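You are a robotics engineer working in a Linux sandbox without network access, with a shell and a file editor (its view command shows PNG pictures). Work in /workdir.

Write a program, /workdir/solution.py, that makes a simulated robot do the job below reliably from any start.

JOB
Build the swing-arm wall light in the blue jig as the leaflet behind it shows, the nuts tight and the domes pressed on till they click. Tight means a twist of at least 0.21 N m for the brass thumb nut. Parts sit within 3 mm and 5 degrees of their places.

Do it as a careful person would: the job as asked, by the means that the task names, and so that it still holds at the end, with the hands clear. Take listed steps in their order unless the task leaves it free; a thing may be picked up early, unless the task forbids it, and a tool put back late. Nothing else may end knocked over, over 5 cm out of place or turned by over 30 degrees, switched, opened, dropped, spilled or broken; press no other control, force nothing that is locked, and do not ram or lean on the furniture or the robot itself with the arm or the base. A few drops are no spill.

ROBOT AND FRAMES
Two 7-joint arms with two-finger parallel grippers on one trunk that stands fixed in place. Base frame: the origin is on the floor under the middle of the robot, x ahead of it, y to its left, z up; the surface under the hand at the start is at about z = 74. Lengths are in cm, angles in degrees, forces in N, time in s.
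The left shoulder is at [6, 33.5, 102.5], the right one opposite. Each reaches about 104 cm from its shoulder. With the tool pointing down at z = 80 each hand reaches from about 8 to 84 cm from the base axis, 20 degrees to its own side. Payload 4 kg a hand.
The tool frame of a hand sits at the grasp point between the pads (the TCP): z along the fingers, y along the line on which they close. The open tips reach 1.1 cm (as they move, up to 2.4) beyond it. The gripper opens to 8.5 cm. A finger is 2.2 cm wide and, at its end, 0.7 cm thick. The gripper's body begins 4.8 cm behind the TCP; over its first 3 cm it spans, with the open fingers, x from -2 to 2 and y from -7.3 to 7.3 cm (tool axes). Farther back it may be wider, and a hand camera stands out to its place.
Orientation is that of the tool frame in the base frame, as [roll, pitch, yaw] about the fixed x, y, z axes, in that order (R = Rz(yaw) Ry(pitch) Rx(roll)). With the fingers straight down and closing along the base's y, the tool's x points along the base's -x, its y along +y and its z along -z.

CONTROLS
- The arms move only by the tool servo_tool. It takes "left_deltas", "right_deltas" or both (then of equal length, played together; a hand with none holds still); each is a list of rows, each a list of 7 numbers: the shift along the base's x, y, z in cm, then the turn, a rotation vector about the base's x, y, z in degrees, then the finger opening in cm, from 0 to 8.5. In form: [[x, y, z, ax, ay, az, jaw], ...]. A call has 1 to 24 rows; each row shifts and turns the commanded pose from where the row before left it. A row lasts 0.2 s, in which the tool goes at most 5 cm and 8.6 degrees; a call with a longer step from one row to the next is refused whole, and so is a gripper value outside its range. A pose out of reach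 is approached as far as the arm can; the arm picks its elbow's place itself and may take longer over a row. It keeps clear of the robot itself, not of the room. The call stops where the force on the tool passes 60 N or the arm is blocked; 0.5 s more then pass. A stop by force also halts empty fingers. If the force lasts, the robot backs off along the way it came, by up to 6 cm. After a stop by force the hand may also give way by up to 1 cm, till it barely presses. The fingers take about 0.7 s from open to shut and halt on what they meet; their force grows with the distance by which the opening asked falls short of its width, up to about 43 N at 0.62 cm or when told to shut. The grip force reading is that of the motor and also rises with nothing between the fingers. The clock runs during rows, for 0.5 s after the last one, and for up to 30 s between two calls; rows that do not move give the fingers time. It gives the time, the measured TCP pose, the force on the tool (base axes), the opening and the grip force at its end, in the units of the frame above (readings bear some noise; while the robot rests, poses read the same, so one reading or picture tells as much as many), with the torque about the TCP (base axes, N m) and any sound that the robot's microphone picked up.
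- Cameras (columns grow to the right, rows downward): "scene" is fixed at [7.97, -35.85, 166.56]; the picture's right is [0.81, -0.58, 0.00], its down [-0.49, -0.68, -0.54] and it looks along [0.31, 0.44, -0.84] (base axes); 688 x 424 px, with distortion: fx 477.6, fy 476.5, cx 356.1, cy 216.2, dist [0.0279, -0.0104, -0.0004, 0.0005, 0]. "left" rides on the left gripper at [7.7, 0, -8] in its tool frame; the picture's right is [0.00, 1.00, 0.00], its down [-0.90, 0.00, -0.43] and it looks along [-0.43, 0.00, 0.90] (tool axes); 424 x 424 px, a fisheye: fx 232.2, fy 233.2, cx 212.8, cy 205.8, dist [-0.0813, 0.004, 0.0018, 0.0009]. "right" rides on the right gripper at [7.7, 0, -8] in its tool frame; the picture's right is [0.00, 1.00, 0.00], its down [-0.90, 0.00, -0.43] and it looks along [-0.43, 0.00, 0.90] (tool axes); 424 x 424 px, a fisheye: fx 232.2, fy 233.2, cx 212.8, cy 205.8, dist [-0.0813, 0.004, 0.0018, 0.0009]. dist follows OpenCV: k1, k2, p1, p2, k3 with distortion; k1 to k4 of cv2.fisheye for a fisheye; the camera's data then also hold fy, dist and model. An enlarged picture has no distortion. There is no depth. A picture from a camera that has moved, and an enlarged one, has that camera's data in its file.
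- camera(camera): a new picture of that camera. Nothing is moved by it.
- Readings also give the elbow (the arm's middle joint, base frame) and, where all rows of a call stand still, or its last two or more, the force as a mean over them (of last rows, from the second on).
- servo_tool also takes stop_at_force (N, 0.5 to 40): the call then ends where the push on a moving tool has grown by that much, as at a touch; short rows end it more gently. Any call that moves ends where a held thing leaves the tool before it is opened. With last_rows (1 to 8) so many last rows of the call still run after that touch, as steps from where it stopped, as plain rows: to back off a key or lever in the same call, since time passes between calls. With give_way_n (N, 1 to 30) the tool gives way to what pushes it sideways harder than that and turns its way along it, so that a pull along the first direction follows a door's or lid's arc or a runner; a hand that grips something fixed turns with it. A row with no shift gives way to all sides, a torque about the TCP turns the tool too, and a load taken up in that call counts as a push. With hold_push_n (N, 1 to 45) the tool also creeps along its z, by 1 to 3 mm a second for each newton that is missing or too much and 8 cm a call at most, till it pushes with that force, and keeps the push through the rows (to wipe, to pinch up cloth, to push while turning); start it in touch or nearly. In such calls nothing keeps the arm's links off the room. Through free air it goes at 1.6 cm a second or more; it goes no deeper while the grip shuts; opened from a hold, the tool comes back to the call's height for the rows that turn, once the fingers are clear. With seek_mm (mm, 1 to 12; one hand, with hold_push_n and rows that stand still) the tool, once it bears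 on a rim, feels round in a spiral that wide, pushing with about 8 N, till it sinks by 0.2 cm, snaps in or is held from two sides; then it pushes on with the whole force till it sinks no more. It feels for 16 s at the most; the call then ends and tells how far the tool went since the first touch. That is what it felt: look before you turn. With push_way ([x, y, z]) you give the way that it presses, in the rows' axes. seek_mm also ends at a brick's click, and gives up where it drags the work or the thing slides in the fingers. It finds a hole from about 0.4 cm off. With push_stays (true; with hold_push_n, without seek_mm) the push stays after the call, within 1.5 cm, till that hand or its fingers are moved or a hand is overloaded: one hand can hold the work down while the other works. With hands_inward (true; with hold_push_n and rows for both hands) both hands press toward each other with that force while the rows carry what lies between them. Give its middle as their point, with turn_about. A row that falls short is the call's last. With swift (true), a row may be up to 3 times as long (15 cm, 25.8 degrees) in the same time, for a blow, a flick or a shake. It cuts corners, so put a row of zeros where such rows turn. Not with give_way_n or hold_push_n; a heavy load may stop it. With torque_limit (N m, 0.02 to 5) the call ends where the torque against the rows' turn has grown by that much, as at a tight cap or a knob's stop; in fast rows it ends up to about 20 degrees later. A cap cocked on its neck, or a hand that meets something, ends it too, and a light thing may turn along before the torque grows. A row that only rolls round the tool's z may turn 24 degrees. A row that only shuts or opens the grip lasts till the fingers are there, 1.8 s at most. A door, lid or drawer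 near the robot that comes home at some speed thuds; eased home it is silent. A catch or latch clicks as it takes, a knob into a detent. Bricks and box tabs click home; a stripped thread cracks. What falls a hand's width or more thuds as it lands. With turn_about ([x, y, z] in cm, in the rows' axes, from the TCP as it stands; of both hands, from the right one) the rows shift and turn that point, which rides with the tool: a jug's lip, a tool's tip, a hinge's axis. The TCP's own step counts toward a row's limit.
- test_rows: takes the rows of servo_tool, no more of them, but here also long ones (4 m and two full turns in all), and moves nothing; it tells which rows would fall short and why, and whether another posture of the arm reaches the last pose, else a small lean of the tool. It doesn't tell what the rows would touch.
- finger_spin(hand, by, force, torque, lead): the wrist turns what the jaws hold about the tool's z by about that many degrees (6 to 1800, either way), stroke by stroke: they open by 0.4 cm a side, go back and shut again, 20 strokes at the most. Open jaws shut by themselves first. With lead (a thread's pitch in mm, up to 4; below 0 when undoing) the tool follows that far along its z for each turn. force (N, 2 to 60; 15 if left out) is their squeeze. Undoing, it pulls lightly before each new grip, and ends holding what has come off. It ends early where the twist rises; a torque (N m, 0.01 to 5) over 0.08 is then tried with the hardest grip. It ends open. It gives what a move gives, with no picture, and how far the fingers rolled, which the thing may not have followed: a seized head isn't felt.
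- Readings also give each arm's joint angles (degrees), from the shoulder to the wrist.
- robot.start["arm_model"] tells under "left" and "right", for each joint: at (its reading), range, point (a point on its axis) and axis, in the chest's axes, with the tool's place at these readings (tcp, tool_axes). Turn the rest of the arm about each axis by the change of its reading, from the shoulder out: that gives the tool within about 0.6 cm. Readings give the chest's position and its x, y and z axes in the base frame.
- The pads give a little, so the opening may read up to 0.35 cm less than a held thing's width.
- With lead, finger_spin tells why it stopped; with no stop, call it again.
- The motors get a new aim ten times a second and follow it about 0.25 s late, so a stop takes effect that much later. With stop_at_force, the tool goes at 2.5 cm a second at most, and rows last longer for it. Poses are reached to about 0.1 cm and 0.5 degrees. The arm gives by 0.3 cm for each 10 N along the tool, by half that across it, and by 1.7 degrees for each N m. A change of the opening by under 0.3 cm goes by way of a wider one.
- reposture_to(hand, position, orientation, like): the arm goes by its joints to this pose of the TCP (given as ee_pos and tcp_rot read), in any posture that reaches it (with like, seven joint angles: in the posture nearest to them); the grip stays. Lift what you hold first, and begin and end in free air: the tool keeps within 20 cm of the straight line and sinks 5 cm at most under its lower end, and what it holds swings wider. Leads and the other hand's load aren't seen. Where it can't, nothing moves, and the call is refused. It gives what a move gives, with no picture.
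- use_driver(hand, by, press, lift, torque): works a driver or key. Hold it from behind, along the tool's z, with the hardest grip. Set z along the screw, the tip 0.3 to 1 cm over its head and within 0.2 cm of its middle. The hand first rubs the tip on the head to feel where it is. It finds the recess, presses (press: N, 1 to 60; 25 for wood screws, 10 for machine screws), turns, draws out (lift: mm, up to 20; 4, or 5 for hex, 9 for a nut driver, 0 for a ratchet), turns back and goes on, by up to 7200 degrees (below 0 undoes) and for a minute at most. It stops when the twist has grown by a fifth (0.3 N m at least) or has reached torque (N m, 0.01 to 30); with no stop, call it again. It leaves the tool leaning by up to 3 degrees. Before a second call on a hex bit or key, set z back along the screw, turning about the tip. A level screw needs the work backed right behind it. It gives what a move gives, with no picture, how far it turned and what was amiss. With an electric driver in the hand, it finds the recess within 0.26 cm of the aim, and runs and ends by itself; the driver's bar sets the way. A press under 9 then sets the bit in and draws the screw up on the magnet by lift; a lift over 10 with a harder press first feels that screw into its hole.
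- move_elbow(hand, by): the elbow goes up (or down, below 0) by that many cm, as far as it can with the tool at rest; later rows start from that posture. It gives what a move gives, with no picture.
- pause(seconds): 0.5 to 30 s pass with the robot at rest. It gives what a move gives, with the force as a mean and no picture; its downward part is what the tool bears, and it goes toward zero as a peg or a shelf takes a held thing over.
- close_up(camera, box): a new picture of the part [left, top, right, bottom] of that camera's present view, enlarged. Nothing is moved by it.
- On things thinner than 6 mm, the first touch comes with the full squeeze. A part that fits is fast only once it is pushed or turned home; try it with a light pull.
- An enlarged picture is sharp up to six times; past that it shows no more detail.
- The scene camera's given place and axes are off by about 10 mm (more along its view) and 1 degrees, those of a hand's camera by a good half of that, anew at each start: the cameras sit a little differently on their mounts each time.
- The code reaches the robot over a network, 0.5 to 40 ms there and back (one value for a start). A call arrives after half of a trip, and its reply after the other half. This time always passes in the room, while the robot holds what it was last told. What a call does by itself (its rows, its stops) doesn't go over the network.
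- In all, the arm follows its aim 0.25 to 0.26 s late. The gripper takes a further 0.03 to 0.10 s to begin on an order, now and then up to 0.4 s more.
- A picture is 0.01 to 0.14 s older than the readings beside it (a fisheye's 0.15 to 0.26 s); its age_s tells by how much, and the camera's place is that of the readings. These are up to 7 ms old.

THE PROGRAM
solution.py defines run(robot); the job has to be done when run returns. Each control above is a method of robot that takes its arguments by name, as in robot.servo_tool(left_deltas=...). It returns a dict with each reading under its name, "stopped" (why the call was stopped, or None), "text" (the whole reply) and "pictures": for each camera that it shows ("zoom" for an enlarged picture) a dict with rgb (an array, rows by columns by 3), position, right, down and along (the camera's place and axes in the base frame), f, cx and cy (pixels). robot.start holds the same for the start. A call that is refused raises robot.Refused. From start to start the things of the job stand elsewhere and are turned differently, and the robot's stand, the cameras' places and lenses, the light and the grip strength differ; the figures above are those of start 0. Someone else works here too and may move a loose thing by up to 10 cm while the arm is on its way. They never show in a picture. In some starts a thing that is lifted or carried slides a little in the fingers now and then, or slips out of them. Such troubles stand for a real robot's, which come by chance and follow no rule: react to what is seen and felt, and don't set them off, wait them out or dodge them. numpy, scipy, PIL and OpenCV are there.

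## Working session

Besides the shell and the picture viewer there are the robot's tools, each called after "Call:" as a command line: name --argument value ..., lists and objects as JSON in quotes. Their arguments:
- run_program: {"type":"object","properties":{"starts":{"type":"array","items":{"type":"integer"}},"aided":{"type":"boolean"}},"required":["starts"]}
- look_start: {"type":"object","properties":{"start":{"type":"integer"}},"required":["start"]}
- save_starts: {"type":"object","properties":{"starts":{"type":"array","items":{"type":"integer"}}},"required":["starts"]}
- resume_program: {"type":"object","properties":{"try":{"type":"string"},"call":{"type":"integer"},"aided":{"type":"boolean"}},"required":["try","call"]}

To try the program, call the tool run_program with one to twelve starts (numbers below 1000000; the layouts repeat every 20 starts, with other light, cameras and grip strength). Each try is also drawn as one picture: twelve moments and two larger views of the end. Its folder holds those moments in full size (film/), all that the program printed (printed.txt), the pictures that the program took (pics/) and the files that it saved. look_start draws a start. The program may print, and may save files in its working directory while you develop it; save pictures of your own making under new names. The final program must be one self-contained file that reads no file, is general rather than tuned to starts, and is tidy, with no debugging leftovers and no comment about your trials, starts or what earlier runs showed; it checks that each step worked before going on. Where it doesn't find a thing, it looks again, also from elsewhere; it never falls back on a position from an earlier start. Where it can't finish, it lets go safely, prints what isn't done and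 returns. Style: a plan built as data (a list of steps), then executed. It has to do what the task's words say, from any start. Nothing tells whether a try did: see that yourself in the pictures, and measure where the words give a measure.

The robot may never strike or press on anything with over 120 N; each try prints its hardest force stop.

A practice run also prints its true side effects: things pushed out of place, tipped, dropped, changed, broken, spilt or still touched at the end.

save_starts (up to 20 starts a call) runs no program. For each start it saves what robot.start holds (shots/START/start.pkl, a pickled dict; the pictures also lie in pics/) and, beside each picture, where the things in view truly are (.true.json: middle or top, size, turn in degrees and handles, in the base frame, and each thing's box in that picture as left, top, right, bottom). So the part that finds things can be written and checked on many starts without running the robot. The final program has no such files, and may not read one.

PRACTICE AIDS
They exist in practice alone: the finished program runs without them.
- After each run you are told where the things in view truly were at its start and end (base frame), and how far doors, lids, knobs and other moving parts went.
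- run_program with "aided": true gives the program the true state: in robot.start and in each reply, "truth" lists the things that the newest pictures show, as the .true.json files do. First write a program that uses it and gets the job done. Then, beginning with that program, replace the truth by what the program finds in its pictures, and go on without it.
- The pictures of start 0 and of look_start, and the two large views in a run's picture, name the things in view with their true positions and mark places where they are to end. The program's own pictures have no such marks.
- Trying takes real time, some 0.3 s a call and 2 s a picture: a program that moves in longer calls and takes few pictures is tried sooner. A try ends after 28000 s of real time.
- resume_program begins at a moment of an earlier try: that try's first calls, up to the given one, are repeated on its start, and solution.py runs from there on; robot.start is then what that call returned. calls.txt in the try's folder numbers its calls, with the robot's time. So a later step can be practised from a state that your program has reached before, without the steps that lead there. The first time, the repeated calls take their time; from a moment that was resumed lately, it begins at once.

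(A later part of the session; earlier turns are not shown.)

Call:
run_program --starts '[47,48,49,50,51,52,53,54,55,57,58,59]' --aided true

```text
start 47: the program ran to its end; ended at 1728 s after 1028 calls; force stops 0; side effects: none; picture: runs/030_start47/film.png
truly, at the start (base frame, cm): short twin-rod arm middle [50.3, 31.0, 76.1], turned 180.0 degrees; short twin-rod arm middle [50.3, -22.0, 76.1], turned 180.0 degrees; black wall bracket middle [54.9, 46.7, 76.5], turned -136.0 degrees; black lamp head middle [60.7, -43.8, 76.0], turned -90.0 degrees; flat-sided brass pivot middle [44.0, 39.5, 78.3], turned 106.0 degrees; red friction washer middle [37.0, 23.0, 76.6], turned -90.0 degrees; flat-sided brass pivot middle [43.7, 15.7, 78.3], turned -90.0 degrees; red friction washer middle [37.0, 15.7, 76.6], turned -90.0 degrees; flat-sided brass pivot middle [43.7, 8.4, 78.3], turned -90.0 degrees; red friction washer middle [37.0, 8.4, 76.6], turned -90.0 degrees; brass thumb nut middle [36.7, 0.6, 75.8], turned -90.0 degrees; brass dome middle [43.5, 0.6, 76.3], turned -90.0 degrees; brass thumb nut middle [35.1, -5.6, 75.8], turned -124.0 degrees; brass dome middle [43.5, -6.7, 76.3], turned -90.0 degrees; brass thumb nut middle [36.7, -14.0, 75.8], turned -90.0 degrees; brass dome middle [43.5, -14.0, 76.3], turned -90.0 degrees
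truly, at the end (base frame, cm): short twin-rod arm middle [55.6, 12.9, 79.4], turned 115.0 degrees; short twin-rod arm middle [55.5, -3.8, 81.6], turned -115.0 degrees; black wall bracket middle [54.8, 21.7, 81.6], turned -91.0 degrees; black lamp head middle [56.2, -12.6, 79.4], turned 90.0 degrees; flat-sided brass pivot middle [59.5, 4.5, 81.0], turned 87.0 degrees; red friction washer middle [59.5, 4.5, 80.5], turned -136.0 degrees; flat-sided brass pivot middle [51.5, 21.8, 81.0], turned -93.0 degrees; red friction washer middle [51.5, 21.8, 80.5], turned -90.0 degrees; flat-sided brass pivot middle [51.5, -12.7, 81.0], turned -93.0 degrees; red friction washer middle [51.4, -12.6, 80.5], turned -89.0 degrees; brass thumb nut middle [51.5, 21.8, 83.1], turned -107.0 degrees; brass dome middle [51.5, 21.8, 83.8], turned -86.0 degrees; brass thumb nut middle [59.5, 4.5, 83.1], turned -140.0 degrees; brass dome middle [51.5, -12.7, 83.8], turned -89.0 degrees; brass thumb nut middle [51.5, -12.7, 83.1], turned -110.0 degrees; brass dome middle [59.5, 4.5, 83.8], turned -168.0 degrees
put on the pivot (left): the pivot has slipped out of the fingers
put on the lamp (right): the lamp was dropped on purpose
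put on the washer (left): the washer was dropped on purpose
put on the bracket (left): the bracket was dropped on purpose
put on the arm (right and middle): the arm has slipped out of the fingers
put on the dome (right): the dome was dropped on purpose
real time 2386 s, cpu 167 s, 175 views

start 48: the program ran to its end; ended at 2462 s after 1419 calls; force stops 0; side effects: none; picture: runs/030_start48/film.png
truly, at the start (base frame, cm): short twin-rod arm middle [50.3, 31.0, 76.1], turned -180.0 degrees; short twin-rod arm middle [50.3, -22.0, 76.1], turned -180.0 degrees; black wall bracket middle [57.4, 44.8, 76.5], turned 142.0 degrees; black lamp head middle [58.3, -38.4, 76.4], turned 44.0 degrees; flat-sided brass pivot middle [33.7, 29.8, 78.3], turned -28.0 degrees; red friction washer middle [37.0, 23.0, 76.6], turned -90.0 degrees; flat-sided brass pivot middle [43.7, 15.7, 78.3], turned -90.0 degrees; red friction washer middle [37.0, 15.7, 76.6], turned -90.0 degrees; flat-sided brass pivot middle [43.7, 8.4, 78.3], turned -90.0 degrees; red friction washer middle [37.0, 8.4, 76.6], turned -90.0 degrees; brass thumb nut middle [36.7, 0.6, 75.8], turned -90.0 degrees; brass dome middle [43.5, 0.6, 76.3], turned -90.0 degrees; brass thumb nut middle [37.0, -4.9, 75.8], turned 8.0 degrees; brass dome middle [43.5, -6.7, 76.3], turned -90.0 degrees; brass thumb nut middle [36.7, -14.0, 75.8], turned -90.0 degrees; brass dome middle [43.5, -14.0, 76.3], turned -90.0 degrees
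truly, at the end (base frame, cm): short twin-rod arm middle [55.6, 12.9, 79.4], turned 115.0 degrees; short twin-rod arm middle [55.6, -3.8, 81.6], turned -115.0 degrees; black wall bracket middle [54.8, 21.7, 81.6], turned -91.0 degrees; black lamp head middle [56.3, -12.7, 79.4], turned -91.0 degrees; flat-sided brass pivot middle [59.5, 4.5, 81.0], turned -93.0 degrees; red friction washer middle [59.5, 4.5, 80.5], turned 16.0 degrees; flat-sided brass pivot middle [51.5, 21.8, 81.0], turned -93.0 degrees; red friction washer middle [51.6, 21.8, 80.5], turned -89.0 degrees; flat-sided brass pivot middle [51.5, -12.6, 81.0], turned -92.0 degrees; red friction washer middle [51.5, -12.6, 80.5], turned -90.0 degrees; brass thumb nut middle [59.5, 4.5, 83.1], turned -122.0 degrees; brass dome middle [51.5, 21.8, 83.8], turned -108.0 degrees; brass thumb nut middle [51.5, 21.8, 83.1], turned -13.0 degrees; brass dome middle [59.5, 4.5, 83.8], turned -94.0 degrees; brass thumb nut middle [51.5, -12.6, 83.1], turned -105.0 degrees; brass dome middle [51.5, -12.6, 83.8], turned -97.0 degrees
put on the arm (left and middle): the arm was dropped on purpose
put on the lamp (right): the lamp was dropped on purpose
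put on the pivot (right): no pivot is seen that can be gripped and brought to its place
put on the lamp (right): the lamp has slipped out of the fingers
put on the washer (left): the washer was dropped on purpose
put on the nut (left): the nut cannot be made out in the fingers
put on the nut (left): the nut has slipped out of the fingers
put on the nut (left): the nut slides over the thread, so it is upside down
put on the dome (left): the dome was dropped on purpose
real time 4269 s, cpu 1494 s, 271 views

start 49: the program ran to its end; ended at 1599 s after 1005 calls; force stops 0; side effects: none; picture: runs/030_start49/film.png
truly, at the start (base frame, cm): short twin-rod arm middle [40.3, 21.0, 76.1], turned -180.0 degrees; short twin-rod arm middle [40.3, -32.0, 76.1], turned -180.0 degrees; black wall bracket middle [39.1, 36.7, 76.5], turned 5.0 degrees; black lamp head middle [43.6, -48.7, 76.4], turned 47.0 degrees; flat-sided brass pivot middle [33.7, 13.0, 78.3], turned -90.0 degrees; red friction washer middle [27.0, 13.0, 76.6], turned -90.0 degrees; flat-sided brass pivot middle [33.7, 5.7, 78.3], turned -90.0 degrees; red friction washer middle [27.0, 5.7, 76.6], turned -90.0 degrees; flat-sided brass pivot middle [33.7, -1.6, 78.3], turned -90.0 degrees; red friction washer middle [27.0, -1.6, 76.6], turned -90.0 degrees; brass thumb nut middle [26.7, -9.4, 75.8], turned -90.0 degrees; brass dome middle [33.5, -9.4, 76.3], turned -90.0 degrees; brass thumb nut middle [26.7, -16.7, 75.8], turned -90.0 degrees; brass dome middle [33.5, -16.7, 76.3], turned -90.0 degrees; brass thumb nut middle [26.7, -24.0, 75.8], turned -90.0 degrees; brass dome middle [33.5, -24.0, 76.3], turned -90.0 degrees
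truly, at the end (base frame, cm): short twin-rod arm middle [45.6, 2.9, 79.4], turned 115.0 degrees; short twin-rod arm middle [45.6, -13.8, 81.6], turned -115.0 degrees; black wall bracket middle [44.7, 11.7, 81.6], turned -91.0 degrees; black lamp head middle [46.3, -22.6, 79.4], turned -90.0 degrees; flat-sided brass pivot middle [41.5, 11.8, 81.0], turned -92.0 degrees; red friction washer middle [41.6, 11.8, 80.5], turned -89.0 degrees; flat-sided brass pivot middle [49.5, -5.5, 81.0], turned -93.0 degrees; red friction washer middle [41.4, -22.7, 80.5], turned -90.0 degrees; flat-sided brass pivot middle [41.5, -22.7, 81.0], turned -92.0 degrees; red friction washer middle [49.5, -5.6, 80.5], turned -91.0 degrees; brass thumb nut middle [41.5, -22.7, 83.1], turned 11.0 degrees; brass dome middle [41.5, 11.8, 83.8], turned -92.0 degrees; brass thumb nut middle [41.5, 11.8, 83.1], turned -106.0 degrees; brass dome middle [41.5, -22.7, 83.8], turned -96.0 degrees; brass thumb nut middle [49.5, -5.5, 83.1], turned -109.0 degrees; brass dome middle [49.5, -5.5, 83.8], turned -91.0 degrees
put on the lamp (right): the lamp was dropped on purpose
put on the washer (right): the washer was dropped on purpose
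put on the arm (right and middle): the arm was dropped on purpose
put on the dome (left): the dome was dropped on purpose
real time 2312 s, cpu 259 s, 172 views

start 50: the program ran to its end; ended at 1384 s after 941 calls; force stops 0; side effects: none; picture: runs/030_start50/film.png
truly, at the start (base frame, cm): short twin-rod arm middle [50.3, 36.0, 76.1], turned 180.0 degrees; short twin-rod arm middle [50.3, -17.0, 76.1], turned 180.0 degrees; black wall bracket middle [62.1, 48.5, 76.6], turned 139.0 degrees; black lamp head middle [52.3, -33.2, 76.4], turned 38.0 degrees; flat-sided brass pivot middle [40.1, 44.9, 78.3], turned -82.0 degrees; red friction washer middle [37.0, 28.0, 76.6], turned -90.0 degrees; flat-sided brass pivot middle [43.7, 20.7, 78.3], turned -90.0 degrees; red friction washer middle [37.0, 20.7, 76.6], turned -90.0 degrees; flat-sided brass pivot middle [31.6, 37.3, 77.8], turned -64.0 degrees; red friction washer middle [37.0, 13.4, 76.6], turned -90.0 degrees; brass thumb nut middle [36.7, 5.6, 75.8], turned -90.0 degrees; brass dome middle [43.5, 5.6, 76.3], turned -90.0 degrees; brass thumb nut middle [36.7, -1.7, 75.8], turned -90.0 degrees; brass dome middle [43.5, -1.7, 76.3], turned -90.0 degrees; brass thumb nut middle [35.7, -7.4, 75.8], turned -12.0 degrees; brass dome middle [43.5, -9.0, 76.3], turned -90.0 degrees
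truly, at the end (base frame, cm): short twin-rod arm middle [55.6, 17.9, 79.4], turned 115.0 degrees; short twin-rod arm middle [55.6, 1.2, 81.6], turned -115.0 degrees; black wall bracket middle [54.7, 26.7, 81.6], turned -91.0 degrees; black lamp head middle [56.3, -7.7, 79.4], turned -90.0 degrees; flat-sided brass pivot middle [51.5, 26.7, 81.0], turned -92.0 degrees; red friction washer middle [59.5, 9.5, 80.5], turned -96.0 degrees; flat-sided brass pivot middle [51.5, -7.6, 81.0], turned -92.0 degrees; red friction washer middle [51.5, 26.7, 80.5], turned -91.0 degrees; flat-sided brass pivot middle [59.5, 9.5, 81.0], turned -93.0 degrees; red friction washer middle [51.5, -7.6, 80.5], turned -90.0 degrees; brass thumb nut middle [59.5, 9.5, 83.1], turned 80.0 degrees; brass dome middle [51.5, 26.7, 83.8], turned -92.0 degrees; brass thumb nut middle [51.5, 26.7, 83.1], turned -107.0 degrees; brass dome middle [59.5, 9.5, 83.8], turned -88.0 degrees; brass thumb nut middle [51.5, -7.6, 83.1], turned -29.0 degrees; brass dome middle [51.5, -7.6, 83.8], turned -98.0 degrees
put on the pivot (middle): the pivot was dropped on purpose
put on the washer (left): the washer was dropped on purpose
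put on the nut (left): the nut was dropped on purpose
put on the dome (right): the dome was dropped on purpose
real time 1905 s, cpu 157 s, 154 views

start 51: the program ran to its end; ended at 2050 s after 1262 calls; force stops 0; side effects: none; picture: runs/030_start51/film.png
truly, at the start (base frame, cm): short twin-rod arm middle [45.3, 21.0, 76.1], turned 180.0 degrees; short twin-rod arm middle [45.3, -32.0, 76.1], turned 180.0 degrees; black wall bracket middle [43.7, 33.7, 76.6], turned -140.0 degrees; black lamp head middle [51.3, -45.0, 77.3], turned -136.0 degrees; flat-sided brass pivot middle [26.3, 20.3, 77.6], turned -94.0 degrees; red friction washer middle [32.0, 13.0, 76.6], turned -90.0 degrees; flat-sided brass pivot middle [38.7, 5.7, 78.3], turned -90.0 degrees; red friction washer middle [32.0, 5.7, 76.6], turned -90.0 degrees; flat-sided brass pivot middle [33.7, 28.3, 78.3], turned -74.0 degrees; red friction washer middle [32.0, -1.6, 76.6], turned -90.0 degrees; brass thumb nut middle [31.7, -9.4, 75.8], turned -90.0 degrees; brass dome middle [38.5, -9.4, 76.3], turned -90.0 degrees; brass thumb nut middle [31.7, -16.7, 75.8], turned -90.0 degrees; brass dome middle [38.5, -16.7, 76.3], turned -90.0 degrees; brass thumb nut middle [31.7, -24.0, 75.8], turned -90.0 degrees; brass dome middle [38.5, -24.0, 76.3], turned -90.0 degrees
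truly, at the end (base frame, cm): short twin-rod arm middle [50.6, 2.9, 79.4], turned 115.0 degrees; short twin-rod arm middle [50.5, -13.8, 81.6], turned -115.0 degrees; black wall bracket middle [49.6, 11.7, 81.6], turned -91.0 degrees; black lamp head middle [51.2, -22.6, 79.4], turned -90.0 degrees; flat-sided brass pivot middle [54.4, -5.5, 81.0], turned 87.0 degrees; red friction washer middle [46.4, 11.8, 80.5], turned -87.0 degrees; flat-sided brass pivot middle [46.4, -22.7, 81.0], turned -93.0 degrees; red friction washer middle [54.4, -5.4, 80.5], turned -61.0 degrees; flat-sided brass pivot middle [46.5, 11.7, 81.0], turned -93.0 degrees; red friction washer middle [46.3, -22.6, 80.5], turned -90.0 degrees; brass thumb nut middle [46.5, 11.7, 83.1], turned -111.0 degrees; brass dome middle [46.5, 11.7, 83.8], turned -90.0 degrees; brass thumb nut middle [46.4, -22.7, 83.1], turned -107.0 degrees; brass dome middle [46.4, -22.7, 83.8], turned -84.0 degrees; brass thumb nut middle [54.4, -5.5, 83.1], turned -101.0 degrees; brass dome middle [54.4, -5.5, 83.8], turned -85.0 degrees
put on the lamp (right): the lamp was dropped on purpose
put on the washer (middle): the washer was dropped on purpose
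put on the washer (middle): the fingers met something on their way round the washer
put on the nut (middle): the nut was dropped on purpose
put on the dome (middle): the dome was dropped on purpose
put on the dome (middle): no dome is seen that can be gripped and brought to its place
put on the dome (middle): no dome is seen that can be gripped and brought to its place
put on the dome (middle): the dome has slipped out of the fingers
real time 2679 s, cpu 237 s, 236 views

start 52: the program ran to its end; ended at 1373 s after 903 calls; force stops 0; side effects: none; picture: runs/030_start52/film.png
truly, at the start (base frame, cm): short twin-rod arm middle [55.3, 36.0, 76.1], turned 180.0 degrees; short twin-rod arm middle [55.3, -17.0, 76.1], turned 180.0 degrees; black wall bracket middle [55.7, 44.5, 78.0], turned -90.0 degrees; black lamp head middle [66.6, -30.9, 76.5], turned 16.0 degrees; flat-sided brass pivot middle [58.4, 52.3, 77.1], turned 47.0 degrees; red friction washer middle [42.0, 28.0, 76.6], turned -90.0 degrees; flat-sided brass pivot middle [39.1, 34.3, 78.3], turned -113.0 degrees; red friction washer middle [42.0, 20.7, 76.6], turned -90.0 degrees; flat-sided brass pivot middle [48.7, 13.4, 78.3], turned -90.0 degrees; red friction washer middle [42.0, 13.4, 76.6], turned -90.0 degrees; brass thumb nut middle [41.7, 5.6, 75.8], turned -90.0 degrees; brass dome middle [48.5, 5.6, 76.3], turned -90.0 degrees; brass thumb nut middle [41.7, -1.7, 75.8], turned -90.0 degrees; brass dome middle [48.5, -1.7, 76.3], turned -90.0 degrees; brass thumb nut middle [41.7, -9.0, 75.8], turned -90.0 degrees; brass dome middle [48.5, -9.0, 76.3], turned -90.0 degrees
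truly, at the end (base frame, cm): short twin-rod arm middle [60.6, 17.8, 79.4], turned 115.0 degrees; short twin-rod arm middle [60.6, 1.2, 81.6], turned -115.0 degrees; black wall bracket middle [59.7, 26.7, 81.6], turned -91.0 degrees; black lamp head middle [61.3, -7.7, 79.4], turned -90.0 degrees; flat-sided brass pivot middle [64.5, 9.5, 81.0], turned 87.0 degrees; red friction washer middle [56.5, 26.7, 80.5], turned -87.0 degrees; flat-sided brass pivot middle [56.5, 26.7, 81.0], turned -93.0 degrees; red friction washer middle [64.5, 9.5, 80.5], turned -98.0 degrees; flat-sided brass pivot middle [56.5, -7.7, 81.0], turned -93.0 degrees; red friction washer middle [56.5, -7.7, 80.5], turned -91.0 degrees; brass thumb nut middle [56.5, 26.7, 83.1], turned -107.0 degrees; brass dome middle [56.5, 26.7, 83.8], turned -93.0 degrees; brass thumb nut middle [56.5, -7.7, 83.1], turned -110.0 degrees; brass dome middle [64.5, 9.5, 83.8], turned -87.0 degrees; brass thumb nut middle [64.5, 9.5, 83.1], turned 75.0 degrees; brass dome middle [56.5, -7.7, 83.8], turned -85.0 degrees
put on the arm (left and middle): the arm was dropped on purpose
put on the washer (middle): the washer was dropped on purpose
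put on the nut (right): the nut was dropped on purpose
put on the dome (right): the dome was dropped on purpose
real time 1863 s, cpu 137 s, 150 views

start 53: the program ran to its end; ended at 1408 s after 938 calls; force stops 0; side effects: none; picture: runs/030_start53/film.png
truly, at the start (base frame, cm): short twin-rod arm middle [50.3, 26.0, 76.1], turned -180.0 degrees; short twin-rod arm middle [50.3, -27.0, 76.1], turned -180.0 degrees; black wall bracket middle [55.1, 41.4, 76.5], turned -115.0 degrees; black lamp head middle [57.1, -40.8, 77.2], turned -139.0 degrees; flat-sided brass pivot middle [43.7, 18.0, 78.3], turned -90.0 degrees; red friction washer middle [37.0, 18.0, 76.6], turned -90.0 degrees; flat-sided brass pivot middle [43.7, 10.7, 78.3], turned -90.0 degrees; red friction washer middle [37.0, 10.7, 76.6], turned -90.0 degrees; flat-sided brass pivot middle [43.7, 3.4, 78.3], turned -90.0 degrees; red friction washer middle [37.0, 3.4, 76.6], turned -90.0 degrees; brass thumb nut middle [36.7, -4.4, 75.8], turned -90.0 degrees; brass dome middle [43.5, -4.4, 76.3], turned -90.0 degrees; brass thumb nut middle [36.7, -11.7, 75.8], turned -90.0 degrees; brass dome middle [43.5, -11.7, 76.3], turned -90.0 degrees; brass thumb nut middle [38.1, -17.8, 75.8], turned 99.0 degrees; brass dome middle [43.5, -19.0, 76.3], turned -90.0 degrees
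truly, at the end (base frame, cm): short twin-rod arm middle [55.6, 7.9, 79.4], turned 115.0 degrees; short twin-rod arm middle [55.6, -8.8, 81.6], turned -115.0 degrees; black wall bracket middle [54.8, 16.7, 81.6], turned 89.0 degrees; black lamp head middle [56.3, -17.6, 79.4], turned -90.0 degrees; flat-sided brass pivot middle [51.5, 16.7, 81.0], turned -92.0 degrees; red friction washer middle [51.6, 16.8, 80.5], turned -90.0 degrees; flat-sided brass pivot middle [59.5, -0.4, 81.0], turned -93.0 degrees; red friction washer middle [59.5, -0.4, 80.5], turned -89.0 degrees; flat-sided brass pivot middle [51.5, -17.7, 81.0], turned -93.0 degrees; red friction washer middle [51.5, -17.6, 80.5], turned -90.0 degrees; brass thumb nut middle [51.5, 16.7, 83.1], turned -103.0 degrees; brass dome middle [51.5, 16.7, 83.8], turned -96.0 degrees; brass thumb nut middle [59.5, -0.4, 83.1], turned -109.0 degrees; brass dome middle [59.5, -0.4, 83.8], turned -89.0 degrees; brass thumb nut middle [51.5, -17.7, 83.1], turned 84.0 degrees; brass dome middle [51.5, -17.7, 83.8], turned -95.0 degrees
put on the arm (left and middle): the arm was dropped on purpose
put on the lamp (right): the lamp was dropped on purpose
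put on the bracket (left): the bracket was dropped on purpose
put on the dome (left): the dome was dropped on purpose
real time 1814 s, cpu 161 s, 153 views

start 54: the program ran to its end; ended at 1605 s after 944 calls; force stops 0; side effects: none; picture: runs/030_start54/film.png
truly, at the start (base frame, cm): short twin-rod arm middle [50.3, 26.0, 76.1], turned -180.0 degrees; short twin-rod arm middle [50.3, -27.0, 76.1], turned -180.0 degrees; black wall bracket middle [45.9, 39.7, 76.6], turned 119.0 degrees; black lamp head middle [57.9, -40.9, 76.5], turned -34.0 degrees; flat-sided brass pivot middle [43.7, 18.0, 78.3], turned -90.0 degrees; red friction washer middle [37.0, 18.0, 76.6], turned -90.0 degrees; flat-sided brass pivot middle [43.7, 10.7, 78.3], turned -90.0 degrees; red friction washer middle [37.0, 10.7, 76.6], turned -90.0 degrees; flat-sided brass pivot middle [43.7, 3.4, 78.3], turned -90.0 degrees; red friction washer middle [37.0, 3.4, 76.6], turned -90.0 degrees; brass thumb nut middle [35.4, -6.0, 75.8], turned 5.0 degrees; brass dome middle [43.5, -4.4, 76.3], turned -90.0 degrees; brass thumb nut middle [36.7, -11.7, 75.8], turned -90.0 degrees; brass dome middle [43.5, -11.7, 76.3], turned -90.0 degrees; brass thumb nut middle [34.9, -17.3, 75.8], turned -98.0 degrees; brass dome middle [43.5, -19.0, 76.3], turned -90.0 degrees
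truly, at the end (base frame, cm): short twin-rod arm middle [55.6, 7.9, 79.4], turned 115.0 degrees; short twin-rod arm middle [55.6, -8.8, 81.6], turned -115.0 degrees; black wall bracket middle [54.7, 16.7, 81.6], turned 89.0 degrees; black lamp head middle [56.3, -17.7, 79.4], turned 90.0 degrees; flat-sided brass pivot middle [51.5, 16.7, 81.0], turned -93.0 degrees; red friction washer middle [59.5, -0.4, 80.5], turned -94.0 degrees; flat-sided brass pivot middle [59.5, -0.5, 81.0], turned -93.0 degrees; red friction washer middle [51.5, 16.7, 80.5], turned -89.0 degrees; flat-sided brass pivot middle [51.5, -17.7, 81.0], turned -93.0 degrees; red friction washer middle [51.4, -17.7, 80.5], turned -89.0 degrees; brass thumb nut middle [51.5, 16.7, 83.1], turned -12.0 degrees; brass dome middle [51.5, 16.7, 83.8], turned -91.0 degrees; brass thumb nut middle [51.5, -17.7, 83.1], turned -119.0 degrees; brass dome middle [59.5, -0.5, 83.8], turned -93.0 degrees; brass thumb nut middle [59.5, -0.5, 83.1], turned -113.0 degrees; brass dome middle [51.5, -17.7, 83.8], turned -86.0 degrees
put on the lamp (right): the lamp was dropped on purpose
put on the washer (left): the washer has slipped out of the fingers
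put on the washer (left): the washer was dropped on purpose
put on the bracket (left): the bracket was dropped on purpose
put on the nut (right): the nut was dropped on purpose
real time 2229 s, cpu 157 s, 161 views

start 55: the program ran to its end; ended at 2974 s after 1722 calls; force stops 0; side effects: none; picture: runs/030_start55/film.png
truly, at the start (base frame, cm): short twin-rod arm middle [50.3, 21.0, 76.1], turned 180.0 degrees; short twin-rod arm middle [50.3, -32.0, 76.1], turned 180.0 degrees; black wall bracket middle [39.0, 31.7, 77.1], turned -107.0 degrees; black lamp head middle [53.1, -47.5, 76.5], turned -124.0 degrees; flat-sided brass pivot middle [43.7, 13.0, 78.3], turned -90.0 degrees; red friction washer middle [37.0, 13.0, 76.6], turned -90.0 degrees; flat-sided brass pivot middle [53.8, 31.4, 78.3], turned -81.0 degrees; red friction washer middle [37.0, 5.7, 76.6], turned -90.0 degrees; flat-sided brass pivot middle [43.7, -1.6, 78.3], turned -90.0 degrees; red friction washer middle [37.0, -1.6, 76.6], turned -90.0 degrees; brass thumb nut middle [35.4, -9.1, 75.8], turned -104.0 degrees; brass dome middle [43.5, -9.4, 76.3], turned -90.0 degrees; brass thumb nut middle [36.7, -16.7, 75.8], turned -90.0 degrees; brass dome middle [43.5, -16.7, 76.3], turned -90.0 degrees; brass thumb nut middle [36.7, -24.0, 75.8], turned -90.0 degrees; brass dome middle [43.5, -24.0, 76.3], turned -90.0 degrees
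truly, at the end (base frame, cm): short twin-rod arm middle [55.6, 2.9, 79.4], turned 115.0 degrees; short twin-rod arm middle [55.5, -13.8, 81.6], turned -115.0 degrees; black wall bracket middle [54.6, 11.7, 81.6], turned -92.0 degrees; black lamp head middle [56.2, -22.6, 79.4], turned -90.0 degrees; flat-sided brass pivot middle [51.5, 11.8, 81.0], turned -93.0 degrees; red friction washer middle [51.5, 11.8, 80.5], turned -88.0 degrees; flat-sided brass pivot middle [59.4, -5.5, 81.0], turned -90.0 degrees; red friction washer middle [59.4, -5.4, 80.5], turned -89.0 degrees; flat-sided brass pivot middle [51.5, -22.7, 81.0], turned -92.0 degrees; red friction washer middle [51.4, -22.7, 80.5], turned -121.0 degrees; brass thumb nut middle [51.5, 11.8, 83.1], turned -122.0 degrees; brass dome middle [43.5, -9.4, 76.3], turned -90.0 degrees; brass thumb nut middle [60.3, -7.4, 83.9], turned -165.0 degrees; brass dome middle [43.5, -16.7, 76.3], turned -90.0 degrees; brass thumb nut middle [51.5, -22.7, 83.1], turned -103.0 degrees; brass dome middle [43.5, -24.0, 76.3], turned -90.0 degrees
put on the pivot (right): the pivot was dropped on purpose
put on the washer (right): the washer was dropped on purpose
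put on the arm (right and middle): the arm was dropped on purpose
put on the nut (middle): the nut was dropped on purpose
put on the nut (middle): no nut is seen that can be gripped and brought to its place
put on the nut (middle): no nut is seen that can be gripped and brought to its place
put on the nut (middle): no nut is seen that can be gripped and brought to its place
put on the nut (middle): no nut is seen that can be gripped and brought to its place
not done: put on the nut (middle)
not done: tighten the nut (middle)
not done: put on the dome (right)
not done: press the dome (right)
not done: put on the dome (left)
not done: press the dome (left)
not done: put on the dome (middle)
not done: press the dome (middle)
real time 3716 s, cpu 938 s, 406 views

start 57: the program ran to its end; ended at 1356 s after 887 calls; force stops 0; side effects: none; picture: runs/030_start57/film.png
truly, at the start (base frame, cm): short twin-rod arm middle [50.3, 31.0, 76.1], turned 180.0 degrees; short twin-rod arm middle [50.3, -22.0, 76.1], turned 180.0 degrees; black wall bracket middle [50.7, 39.5, 78.0], turned -90.0 degrees; black lamp head middle [45.2, -35.4, 76.6], turned -117.0 degrees; flat-sided brass pivot middle [40.0, 38.8, 78.3], turned -8.0 degrees; red friction washer middle [37.0, 23.0, 76.6], turned -90.0 degrees; flat-sided brass pivot middle [31.7, 30.7, 77.8], turned 33.0 degrees; red friction washer middle [37.0, 15.7, 76.6], turned -90.0 degrees; flat-sided brass pivot middle [43.7, 8.4, 78.3], turned -90.0 degrees; red friction washer middle [37.0, 8.4, 76.6], turned -90.0 degrees; brass thumb nut middle [38.3, 0.2, 75.8], turned -167.0 degrees; brass dome middle [43.5, 0.6, 76.3], turned -90.0 degrees; brass thumb nut middle [36.7, -6.7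, 75.8], turned -90.0 degrees; brass dome middle [43.5, -6.7, 76.3], turned -90.0 degrees; brass thumb nut middle [36.7, -14.0, 75.8], turned -90.0 degrees; brass dome middle [43.5, -14.0, 76.3], turned -90.0 degrees
truly, at the end (base frame, cm): short twin-rod arm middle [55.6, 12.9, 79.4], turned 115.0 degrees; short twin-rod arm middle [55.6, -3.7, 81.6], turned -115.0 degrees; black wall bracket middle [54.7, 21.7, 81.6], turned -91.0 degrees; black lamp head middle [56.3, -12.6, 79.4], turned -90.0 degrees; flat-sided brass pivot middle [51.5, 21.7, 81.0], turned -92.0 degrees; red friction washer middle [59.5, 4.5, 80.5], turned -95.0 degrees; flat-sided brass pivot middle [59.5, 4.5, 81.0], turned -93.0 degrees; red friction washer middle [51.5, 21.8, 80.5], turned -89.0 degrees; flat-sided brass pivot middle [51.5, -12.7, 81.0], turned -92.0 degrees; red friction washer middle [51.5, -12.6, 80.5], turned -92.0 degrees; brass thumb nut middle [51.5, 21.7, 83.1], turned 172.0 degrees; brass dome middle [51.5, 21.7, 83.8], turned -86.0 degrees; brass thumb nut middle [59.5, 4.5, 83.1], turned -109.0 degrees; brass dome middle [59.5, 4.5, 83.8], turned -88.0 degrees; brass thumb nut middle [51.5, -12.7, 83.1], turned -108.0 degrees; brass dome middle [51.5, -12.7, 83.8], turned -91.0 degrees
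put on the pivot (right): the pivot was dropped on purpose
put on the washer (left): the washer was dropped on purpose
put on the bracket (left): the bracket was dropped on purpose
put on the nut (left): the nut was dropped on purpose
real time 1854 s, cpu 140 s, 143 views

start 58: the program ran to its end; ended at 1758 s after 1084 calls; force stops 0; side effects: none; picture: runs/030_start58/film.png
truly, at the start (base frame, cm): short twin-rod arm middle [55.3, 31.0, 76.1], turned 180.0 degrees; short twin-rod arm middle [55.3, -22.0, 76.1], turned 180.0 degrees; black wall bracket middle [52.3, 49.2, 76.5], turned 176.0 degrees; black lamp head middle [47.3, -34.8, 76.6], turned -123.0 degrees; flat-sided brass pivot middle [59.7, 47.6, 77.1], turned -21.0 degrees; red friction washer middle [42.0, 23.0, 76.6], turned -90.0 degrees; flat-sided brass pivot middle [36.4, 31.2, 77.6], turned -92.0 degrees; red friction washer middle [42.0, 15.7, 76.6], turned -90.0 degrees; flat-sided brass pivot middle [48.8, 10.9, 78.3], turned -48.0 degrees; red friction washer middle [42.0, 8.4, 76.6], turned -90.0 degrees; brass thumb nut middle [41.7, 0.6, 75.8], turned -90.0 degrees; brass dome middle [48.5, 0.6, 76.3], turned -90.0 degrees; brass thumb nut middle [41.1, -5.6, 75.8], turned -66.0 degrees; brass dome middle [48.5, -6.7, 76.3], turned -90.0 degrees; brass thumb nut middle [42.6, -15.9, 75.8], turned 104.0 degrees; brass dome middle [48.5, -14.0, 76.3], turned -90.0 degrees
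truly, at the end (base frame, cm): short twin-rod arm middle [60.6, 12.8, 79.4], turned 115.0 degrees; short twin-rod arm middle [61.0, -4.0, 84.3], turned -115.0 degrees; black wall bracket middle [59.8, 21.7, 81.6], turned -90.0 degrees; black lamp head middle [61.4, -12.7, 79.4], turned -91.0 degrees; flat-sided brass pivot middle [56.5, 21.7, 81.0], turned -90.0 degrees; red friction washer middle [56.6, 21.7, 80.5], turned -92.0 degrees; flat-sided brass pivot middle [64.5, 4.5, 81.0], turned -90.0 degrees; red friction washer middle [64.5, 4.4, 80.5], turned -89.0 degrees; flat-sided brass pivot middle [56.5, -12.7, 81.0], turned -90.0 degrees; red friction washer middle [56.5, -12.7, 80.6], turned 15.0 degrees; brass thumb nut middle [41.7, 0.6, 75.8], turned -90.0 degrees; brass dome middle [48.5, 0.6, 76.3], turned -90.0 degrees; brass thumb nut middle [41.1, -5.6, 75.8], turned -66.0 degrees; brass dome middle [48.5, -6.7, 76.3], turned -90.0 degrees; brass thumb nut middle [42.6, -15.9, 75.8], turned 104.0 degrees; brass dome middle [48.5, -14.0, 76.3], turned -90.0 degrees
put on the pivot (left): the pivot was dropped on purpose
put on the washer (right): the washer was dropped on purpose
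put on the arm (right and middle): the arm was dropped on purpose
put on the washer (right): no washer is seen that can be gripped and brought to its place
put on the washer (right): no washer is seen that can be gripped and brought to its place
put on the washer (right): no washer is seen that can be gripped and brought to its place
put on the washer (right): no washer is seen that can be gripped and brought to its place
put on the washer (right): no washer is seen that can be gripped and brought to its place
put on the washer (right): no washer is seen that can be gripped and brought to its place
not done: put on the washer (right)
not done: put on the washer (middle)
not done: put on the arm (right and middle)
not done: put on the nut (right)
not done: tighten the nut (right)
not done: put on the nut (left)
not done: tighten the nut (left)
not done: put on the nut (middle)
not done: tighten the nut (middle)
not done: put on the dome (right)
not done: press the dome (right)
not done: put on the dome (left)
not done: press the dome (left)
not done: put on the dome (middle)
not done: press the dome (middle)
real time 3746 s, cpu 1816 s, 268 views

start 59: the program ran to its end; ended at 1779 s after 1033 calls; force stops 0; side effects: none; picture: runs/030_start59/film.png
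truly, at the start (base frame, cm): short twin-rod arm middle [45.3, 31.0, 76.1], turned 180.0 degrees; short twin-rod arm middle [45.3, -22.0, 76.1], turned 180.0 degrees; black wall bracket middle [49.1, 43.4, 76.5], turned 158.0 degrees; black lamp head middle [47.3, -33.2, 77.4], turned 175.0 degrees; flat-sided brass pivot middle [26.5, 31.4, 77.6], turned 90.0 degrees; red friction washer middle [32.0, 23.0, 76.6], turned -90.0 degrees; flat-sided brass pivot middle [38.7, 15.7, 78.3], turned -90.0 degrees; red friction washer middle [32.0, 15.7, 76.6], turned -90.0 degrees; flat-sided brass pivot middle [38.7, 8.4, 78.3], turned -90.0 degrees; red friction washer middle [32.0, 8.4, 76.6], turned -90.0 degrees; brass thumb nut middle [31.7, 0.6, 75.8], turned -90.0 degrees; brass dome middle [38.5, 0.6, 76.3], turned -90.0 degrees; brass thumb nut middle [31.7, -6.7, 75.8], turned -90.0 degrees; brass dome middle [38.5, -6.7, 76.3], turned -90.0 degrees; brass thumb nut middle [31.7, -14.0, 75.8], turned -90.0 degrees; brass dome middle [38.5, -14.0, 76.3], turned -90.0 degrees
truly, at the end (base frame, cm): short twin-rod arm middle [50.5, 12.9, 79.4], turned 115.0 degrees; short twin-rod arm middle [50.5, -3.8, 81.6], turned -115.0 degrees; black wall bracket middle [49.6, 21.7, 81.6], turned -91.0 degrees; black lamp head middle [51.2, -12.6, 79.4], turned -90.0 degrees; flat-sided brass pivot middle [54.4, 4.5, 81.0], turned 87.0 degrees; red friction washer middle [54.4, 4.5, 80.5], turned 144.0 degrees; flat-sided brass pivot middle [46.4, 21.8, 81.0], turned -93.0 degrees; red friction washer middle [46.4, 21.8, 80.5], turned -91.0 degrees; flat-sided brass pivot middle [46.4, -12.7, 81.0], turned -93.0 degrees; red friction washer middle [46.3, -12.7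, 80.5], turned -86.0 degrees; brass thumb nut middle [46.4, 21.8, 83.1], turned -109.0 degrees; brass dome middle [46.4, 21.8, 83.8], turned -83.0 degrees; brass thumb nut middle [54.4, 4.5, 83.1], turned -107.0 degrees; brass dome middle [46.4, -12.7, 83.8], turned -92.0 degrees; brass thumb nut middle [46.4, -12.7, 83.1], turned -106.0 degrees; brass dome middle [54.4, 4.5, 83.8], turned -97.0 degrees
put on the arm (left and middle): the arm is not where it was
put on the arm (left and middle): the arm was dropped on purpose
put on the lamp (right): the lamp was dropped on purpose
put on the washer (middle): the washer was dropped on purpose
put on the dome (right): the dome was dropped on purpose
real time 2661 s, cpu 286 s, 172 views
```

```bash
cd /workdir; F='settled|gripped|stroke |pivot [0-9]|short:| held '; echo == 55; grep -v -E "$F" runs/030_start55/log.txt | cut -c1-130 | grep -A60 "DROPPED nut" | grep -E "DROP|missing|survey|truth|TROUBLE|closer.* 8[2-4]\." | head -12; echo == 58; grep -v -E "$F" runs/030_start58/log.txt | cut -c1-130 | grep -A45 "DROPPED arm" | grep -v "closer.* 7[3-7]\." | head -24; echo == 48; grep -v -E "$F" runs/030_start48/log.txt | cut -c1-130 | grep -A60 "DROPPED lamp" | grep -v "closer.* 7[3-7]\." | head -24; echo == 51; grep -v -E "$F" runs/030_start51/log.txt | cut -c1-130 | grep -A40 "DROPPED dome" | grep -v confirm | head -20
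```

```text
== 55
[725 1150s] DROPPED nut at [ 2.98 -0.87 12.98]
[725 1150s] TROUBLE put on the nut (middle) the nut was dropped on purpose
[762 1194s]    missing {'nut': 1} 205
[784 1236s]    missing {'nut': 1} 224
[797 1270s] survey nut 0.72 [67.9 36.4 74.4] 97; dome 0.79 [ 43.4 -16.7  76.3] 0; dome 0.74 [43.4 -9.4 76.3] 0; dome 0.62 [ 43.5 -
[797 1270s]    vs truth: nut off [16.4 24.6 -8.7] q0.72; UNSEEN nut [60.3 -7.4 83.9] size [2.8, 2.8, 1.3];
[836 1321s]    missing {'nut': 1} 244
[857 1363s]    missing {'nut': 1} 266
[946 1510s]    missing {'nut': 1} 329
[978 1590s]    missing {'nut': 1} 416
[991 1640s] survey nut 0.71 [67.8 36.4 74.5] 98; dome 0.86 [ 43.5 -16.8  76.3] 0; dome 0.70 [43.5 -9.4 76.3] 0; dome 0.64 [ 43.5 -
[991 1640s]    vs truth: nut off [16.3 24.6 -8.6] q0.71; UNSEEN nut [60.3 -7.4 83.9] size [2.8, 2.8, 1.3];
== 58
[469 640s] DROPPED arm at [-0.08 -7.51 13.74]
[469 640s] TROUBLE put on the arm (right and middle) the arm was dropped on purpose
[474 645s]    confirm 88 arm ('right', 'middle') [0.04 0.   0.02] [ 0.07  0.03 -0.13] 0.306 0.450
[477 649s]    confirm 89 arm ('right', 'middle') [ 0.   -0.04  0.02] [-0.07  0.06 -0.08] 0.363 0.450
[480 653s]    confirm 90 arm ('right', 'middle') [ 0.02 -0.02 -0.02] [-0.15  0.08 -0.25] 0.424 0.450
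[485 660s]    confirm 91 bracket ('left',) [ 0.03 -0.01 -0.05] [0.03 0.24 0.05] 0.904 0.450
[488 663s]    confirm 92 washer ('middle',) [-0.07 -0.05  0.37] [ 0.05 -0.07  0.01] 0.018 0.450
[491 668s]    confirm 93 washer ('middle',) [-0.  -0.   0.4] [ 0.   -0.01  0.  ] 0.041 0.450
[494 672s]    confirm 94 washer ('middle',) [ 0.02 -0.02  0.46] [-0.01  0.01  0.  ] 0.030 0.450
[499 680s]    confirm 95 washer ('right',) [-0.02  0.03  0.43] [-0.05 -0.05 -0.  ] 0.113 0.450
[502 684s]    confirm 96 washer ('right',) [-0.    0.    0.01] [-0. -0.  0.] 0.006 0.450
[505 688s]    confirm 97 washer ('right',) [-0.05 -0.03 -0.06] [ 0.08 -0.02 -0.  ] 0.070 0.450
[508 694s]    confirm 98 lamp ('right',) [ 0.01 -0.04  0.09] [ 0.04  0.   -0.26] 0.748 0.450
[534 720s]    missing {'washer': 2, 'arm': 1} 131
[534 720s]    missing {'washer': 2, 'arm': 1} 191
[572 791s]    missing {'washer': 2, 'arm': 1} 220
[572 791s]    missing {'washer': 1, 'arm': 1} 399
[574 824s] survey washer 0.64 [85.1 50.5 74.8] 62; nut 0.88 [41.1 -5.6 75.9] 0; nut 0.85 [ 42.6 -15.9  75.9] 0; nut 0.85 [41.8  0.
[574 824s]    vs truth: washer off [28.5 28.8 -5.7] q0.64; UNSEEN arm [61.  -4.  84.3] size [24.2, 5.8, 1.8]; UNSEEN washer [64.5 
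[577 835s]    confirm 119 arm ('right', 'middle') [ 0.02 -0.04  0.01] [-0.02  0.05 -0.16] 0.350 0.450
[580 839s]    confirm 120 arm ('right', 'middle') [-0.    0.   -0.02] [ 0.01 -0.   -0.47] 0.271 0.450
[583 843s]    confirm 121 arm ('right', 'middle') [ 0.02 -0.03 -0.13] [-0.18  0.07 -0.13] 0.410 0.450
[588 851s]    confirm 122 bracket ('left',) [ 0.01  0.   -0.03] [-0.09  0.14  0.02] 0.906 0.450
[593 857s]    confirm 123 washer ('right',) [0.05 0.01 0.31] [-0.07  0.02  0.  ] 0.118 0.450
== 48
[262 358s] DROPPED lamp at [ -0.58 -17.55  13.84]
[262 358s] TROUBLE put on the lamp (right) the lamp was dropped on purpose
[267 364s]    confirm 55 lamp ('right',) [ 0.01  0.04 -0.02] [ 0.04  0.04 -0.01] 0.338 0.450
[270 368s]    confirm 56 lamp ('right',) [0.01 0.01 0.03] [ 0.03 -0.12  0.4 ] 0.252 0.450
[273 372s]    confirm 57 lamp ('right',) [ 0.03  0.01 -0.02] [ 0.    0.06 -0.31] 0.238 0.450
[278 381s]    confirm 58 arm ('left', 'middle') [-0.05  0.04 -0.14] [0.17 0.31 0.11] 0.888 0.450
[283 388s]    confirm 59 pivot ('right',) [-0.01 -0.08  0.  ] [ 0.   -0.    0.22] 0.152 0.660
[286 392s]    confirm 60 pivot ('right',) [ 0.02 -0.05  0.  ] [-0.   -0.    0.62] 0.205 0.660
[289 396s]    confirm 61 pivot ('right',) [-0.   -0.05 -0.  ] [-0.    0.   -0.03] 0.129 0.660
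[316 427s]    missing {'pivot': 1, 'lamp': 1} 109
[324 467s]    closer [70, 71] pivot [ 56.59 -12.95  81.07] 24.149 0.405 0.300
[332 481s]    missing {'pivot': 1} 199
[340 522s]    closer [74, 75] pivot [ 44.07 -13.37  78.28] 18.444 0.466 0.397
[392 590s]    missing {'pivot': 1} 401
[394 624s]    closer [] pivot [71.24  0.84 78.67] 24.220 0.438 0
[394 624s]    closer [] pivot [75.56 -6.44 79.35] 29.241 0.422 0
[400 631s]    closer [92, 93] pivot [ 44.06 -13.34  78.35] 18.436 0.397 0.394
[402 637s]    closer [] pivot [74.91  8.7  78.95] 23.847 0.369 0
[414 655s]    missing {'pivot': 1} 813
[414 655s]    closer [] pivot [75.48 -7.95 79.36] 23.775 0.411 0
[422 696s]    closer [98, 99] pivot [ 44.08 -13.38  78.31] 18.707 0.394 0.393
[424 703s]    closer [] pivot [73.58 -3.02 79.13] 20.114 0.368 0
[424 703s] survey lamp 0.87 [ 56.1 -12.7  82.1] 28; washer 0.87 [37.  15.7 76.5] 0; washer 0.86 [37.  23.  76.5] 0; washer 0.85 [3
[424 703s]    vs truth: dome off [8.  1.2 2.5] q0.61; UNSEEN pivot [ 51.5 -12.7  81. ] size [4.8, 3.8, 6.2]; UNSEEN dome [ 43.5 -1
== 51
[971 1637s] DROPPED dome at [ 3.55  0.04 13.69]
[971 1637s] TROUBLE put on the dome (middle) the dome was dropped on purpose
[1008 1680s]    missing {'dome': 1} 151
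[1008 1680s]    missing {'dome': 1} 157
[1016 1698s]    closer [168, 169] dome [59.29 -3.1  78.79] 113.043 0.395 0.115
[1054 1742s]    missing {'dome': 1} 164
[1054 1742s]    missing {'dome': 1} 191
[1054 1742s] survey
[1054 1742s]    vs truth: UNSEEN dome [55.6 -5.2 84.4] size [4.6, 4.6, 2.2];
[1091 1818s]    missing {'dome': 1} 193
[1091 1818s]    missing {'dome': 1} 199
[1129 1868s]    missing {'dome': 1} 201
[1129 1868s]    missing {'dome': 1} 222
[1129 1868s] survey
[1129 1868s]    vs truth: UNSEEN dome [55.6 -5.2 84.4] size [4.6, 4.6, 2.2];
[1164 1932s]    missing {'dome': 1} 223
[1164 1932s]    missing {'dome': 1} 228
[1172 1947s]    closer [216, 217] dome [55.32 -5.21 84.23] 6.022 0.473 0.901
[1172 1947s] survey dome 0.90 [55.3 -5.2 84.2] 6;
[1172 1947s]    vs truth:
```

```bash
cd /workdir && ls && wc -l src/*.py && cat build.py && ls dev runs | head -120
```

```text
build.py
dev
mont.py
pics
runs
sheet.py
shots
solution.py
src
start0
tr.py
view
  145 src/a_geometry.py
   89 src/a_kit.py
  179 src/b_pictures.py
  265 src/c_finder.py
  262 src/d_hand.py
  279 src/e_cell.py
  208 src/f_grips.py
  395 src/g_skills.py
   63 src/h_plan.py
 1885 total
import sys,glob,re,pickle
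import numpy as np
# build.py [final|lib] [extra.py] [RUN:CALL]
args=sys.argv[1:]; final='final' in args; extra=[a for a in args if a.endswith('.py')]
s=''.join(open(f).read() for f in sorted(glob.glob('/workdir/src/*.py')))
if final:
    s=''.join(l for l in s.splitlines(True) if not l.rstrip().endswith('#D'))
else:
    s+=''.join('\n\n'+open(f).read() for f in extra)
    for a in args:
        if ':' in a:
            run,call=a.split(':'); f=open(glob.glob('/workdir/runs/'+run+'*')[0]+'/states.pkl','rb'); S={}
            try:
                while 1: c,st=pickle.load(f); S[c]=st
            except EOFError: pass
            print('states',[(c,len(st['placed'])) for c,st in S.items()])
            np.set_printoptions(precision=10)
            s+='\nfrom numpy import array\nRESUME = '+repr((int(call),S[int(call)]))+'\n'
    s+=open('/workdir/dev/devtools.py').read()
compile(s,'solution.py','exec')
open('/workdir/solution.py' if 'lib' not in args else '/workdir/dev/lib.py','w').write(s)
dev:
c1.py
c2.py
c3.py
c4.py
cal1.py
crop.py
d1.py
devtools.py
e1.py
e2.py
e3.py
e4.py
e5.py
ep.py
f1.py
fallback_027.py
fitdev.py
g1.py
g2.py
h1.py
lib.py
lib0.py
lint.py
off.py
ps.py
pv.py
r1.py
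r2.py
r3.py
r4.py
s1.py
s2.py
s3.py
s4.py
s5.py
st.py
sub.py
t1.py
t2.py
t3.py
t4.py
vf.py
x_drop.py
x_flip.py
x_p1.py
x_p2.py
x_p3.py
x_p4.py
x_plain.py
x_survey.py
x_t.py
x_tq.py
x_w.py

runs:
002_start1
003_start0
004_start0
005_start12
006_start17
007_start4
007_start7
008_start0
008_start10
008_start12
008_start16
008_start3
008_start5
008_start7
008_start9
009_start0
010_start0
011_start0
012_start0
012_start3
013_start0
014_start0
015_start0
015_start1
015_start2
015_start3
016_start0
017_start16
017_start20
017_start21
017_start4
017_start5
017_start6
017_start8
017_start9
018_start8
018_start9
019_start11
019_start13
019_start14
019_start15
019_start18
019_start19
019_start20
019_start21
019_start4
019_start5
019_start8
019_start9
020_start0
020_start3
021_start0
021_start11
021_start19
021_start21
021_start22
021_start26
021_start27
021_start3
021_start32
021_start33
021_start35
021_start4
022_start19
```

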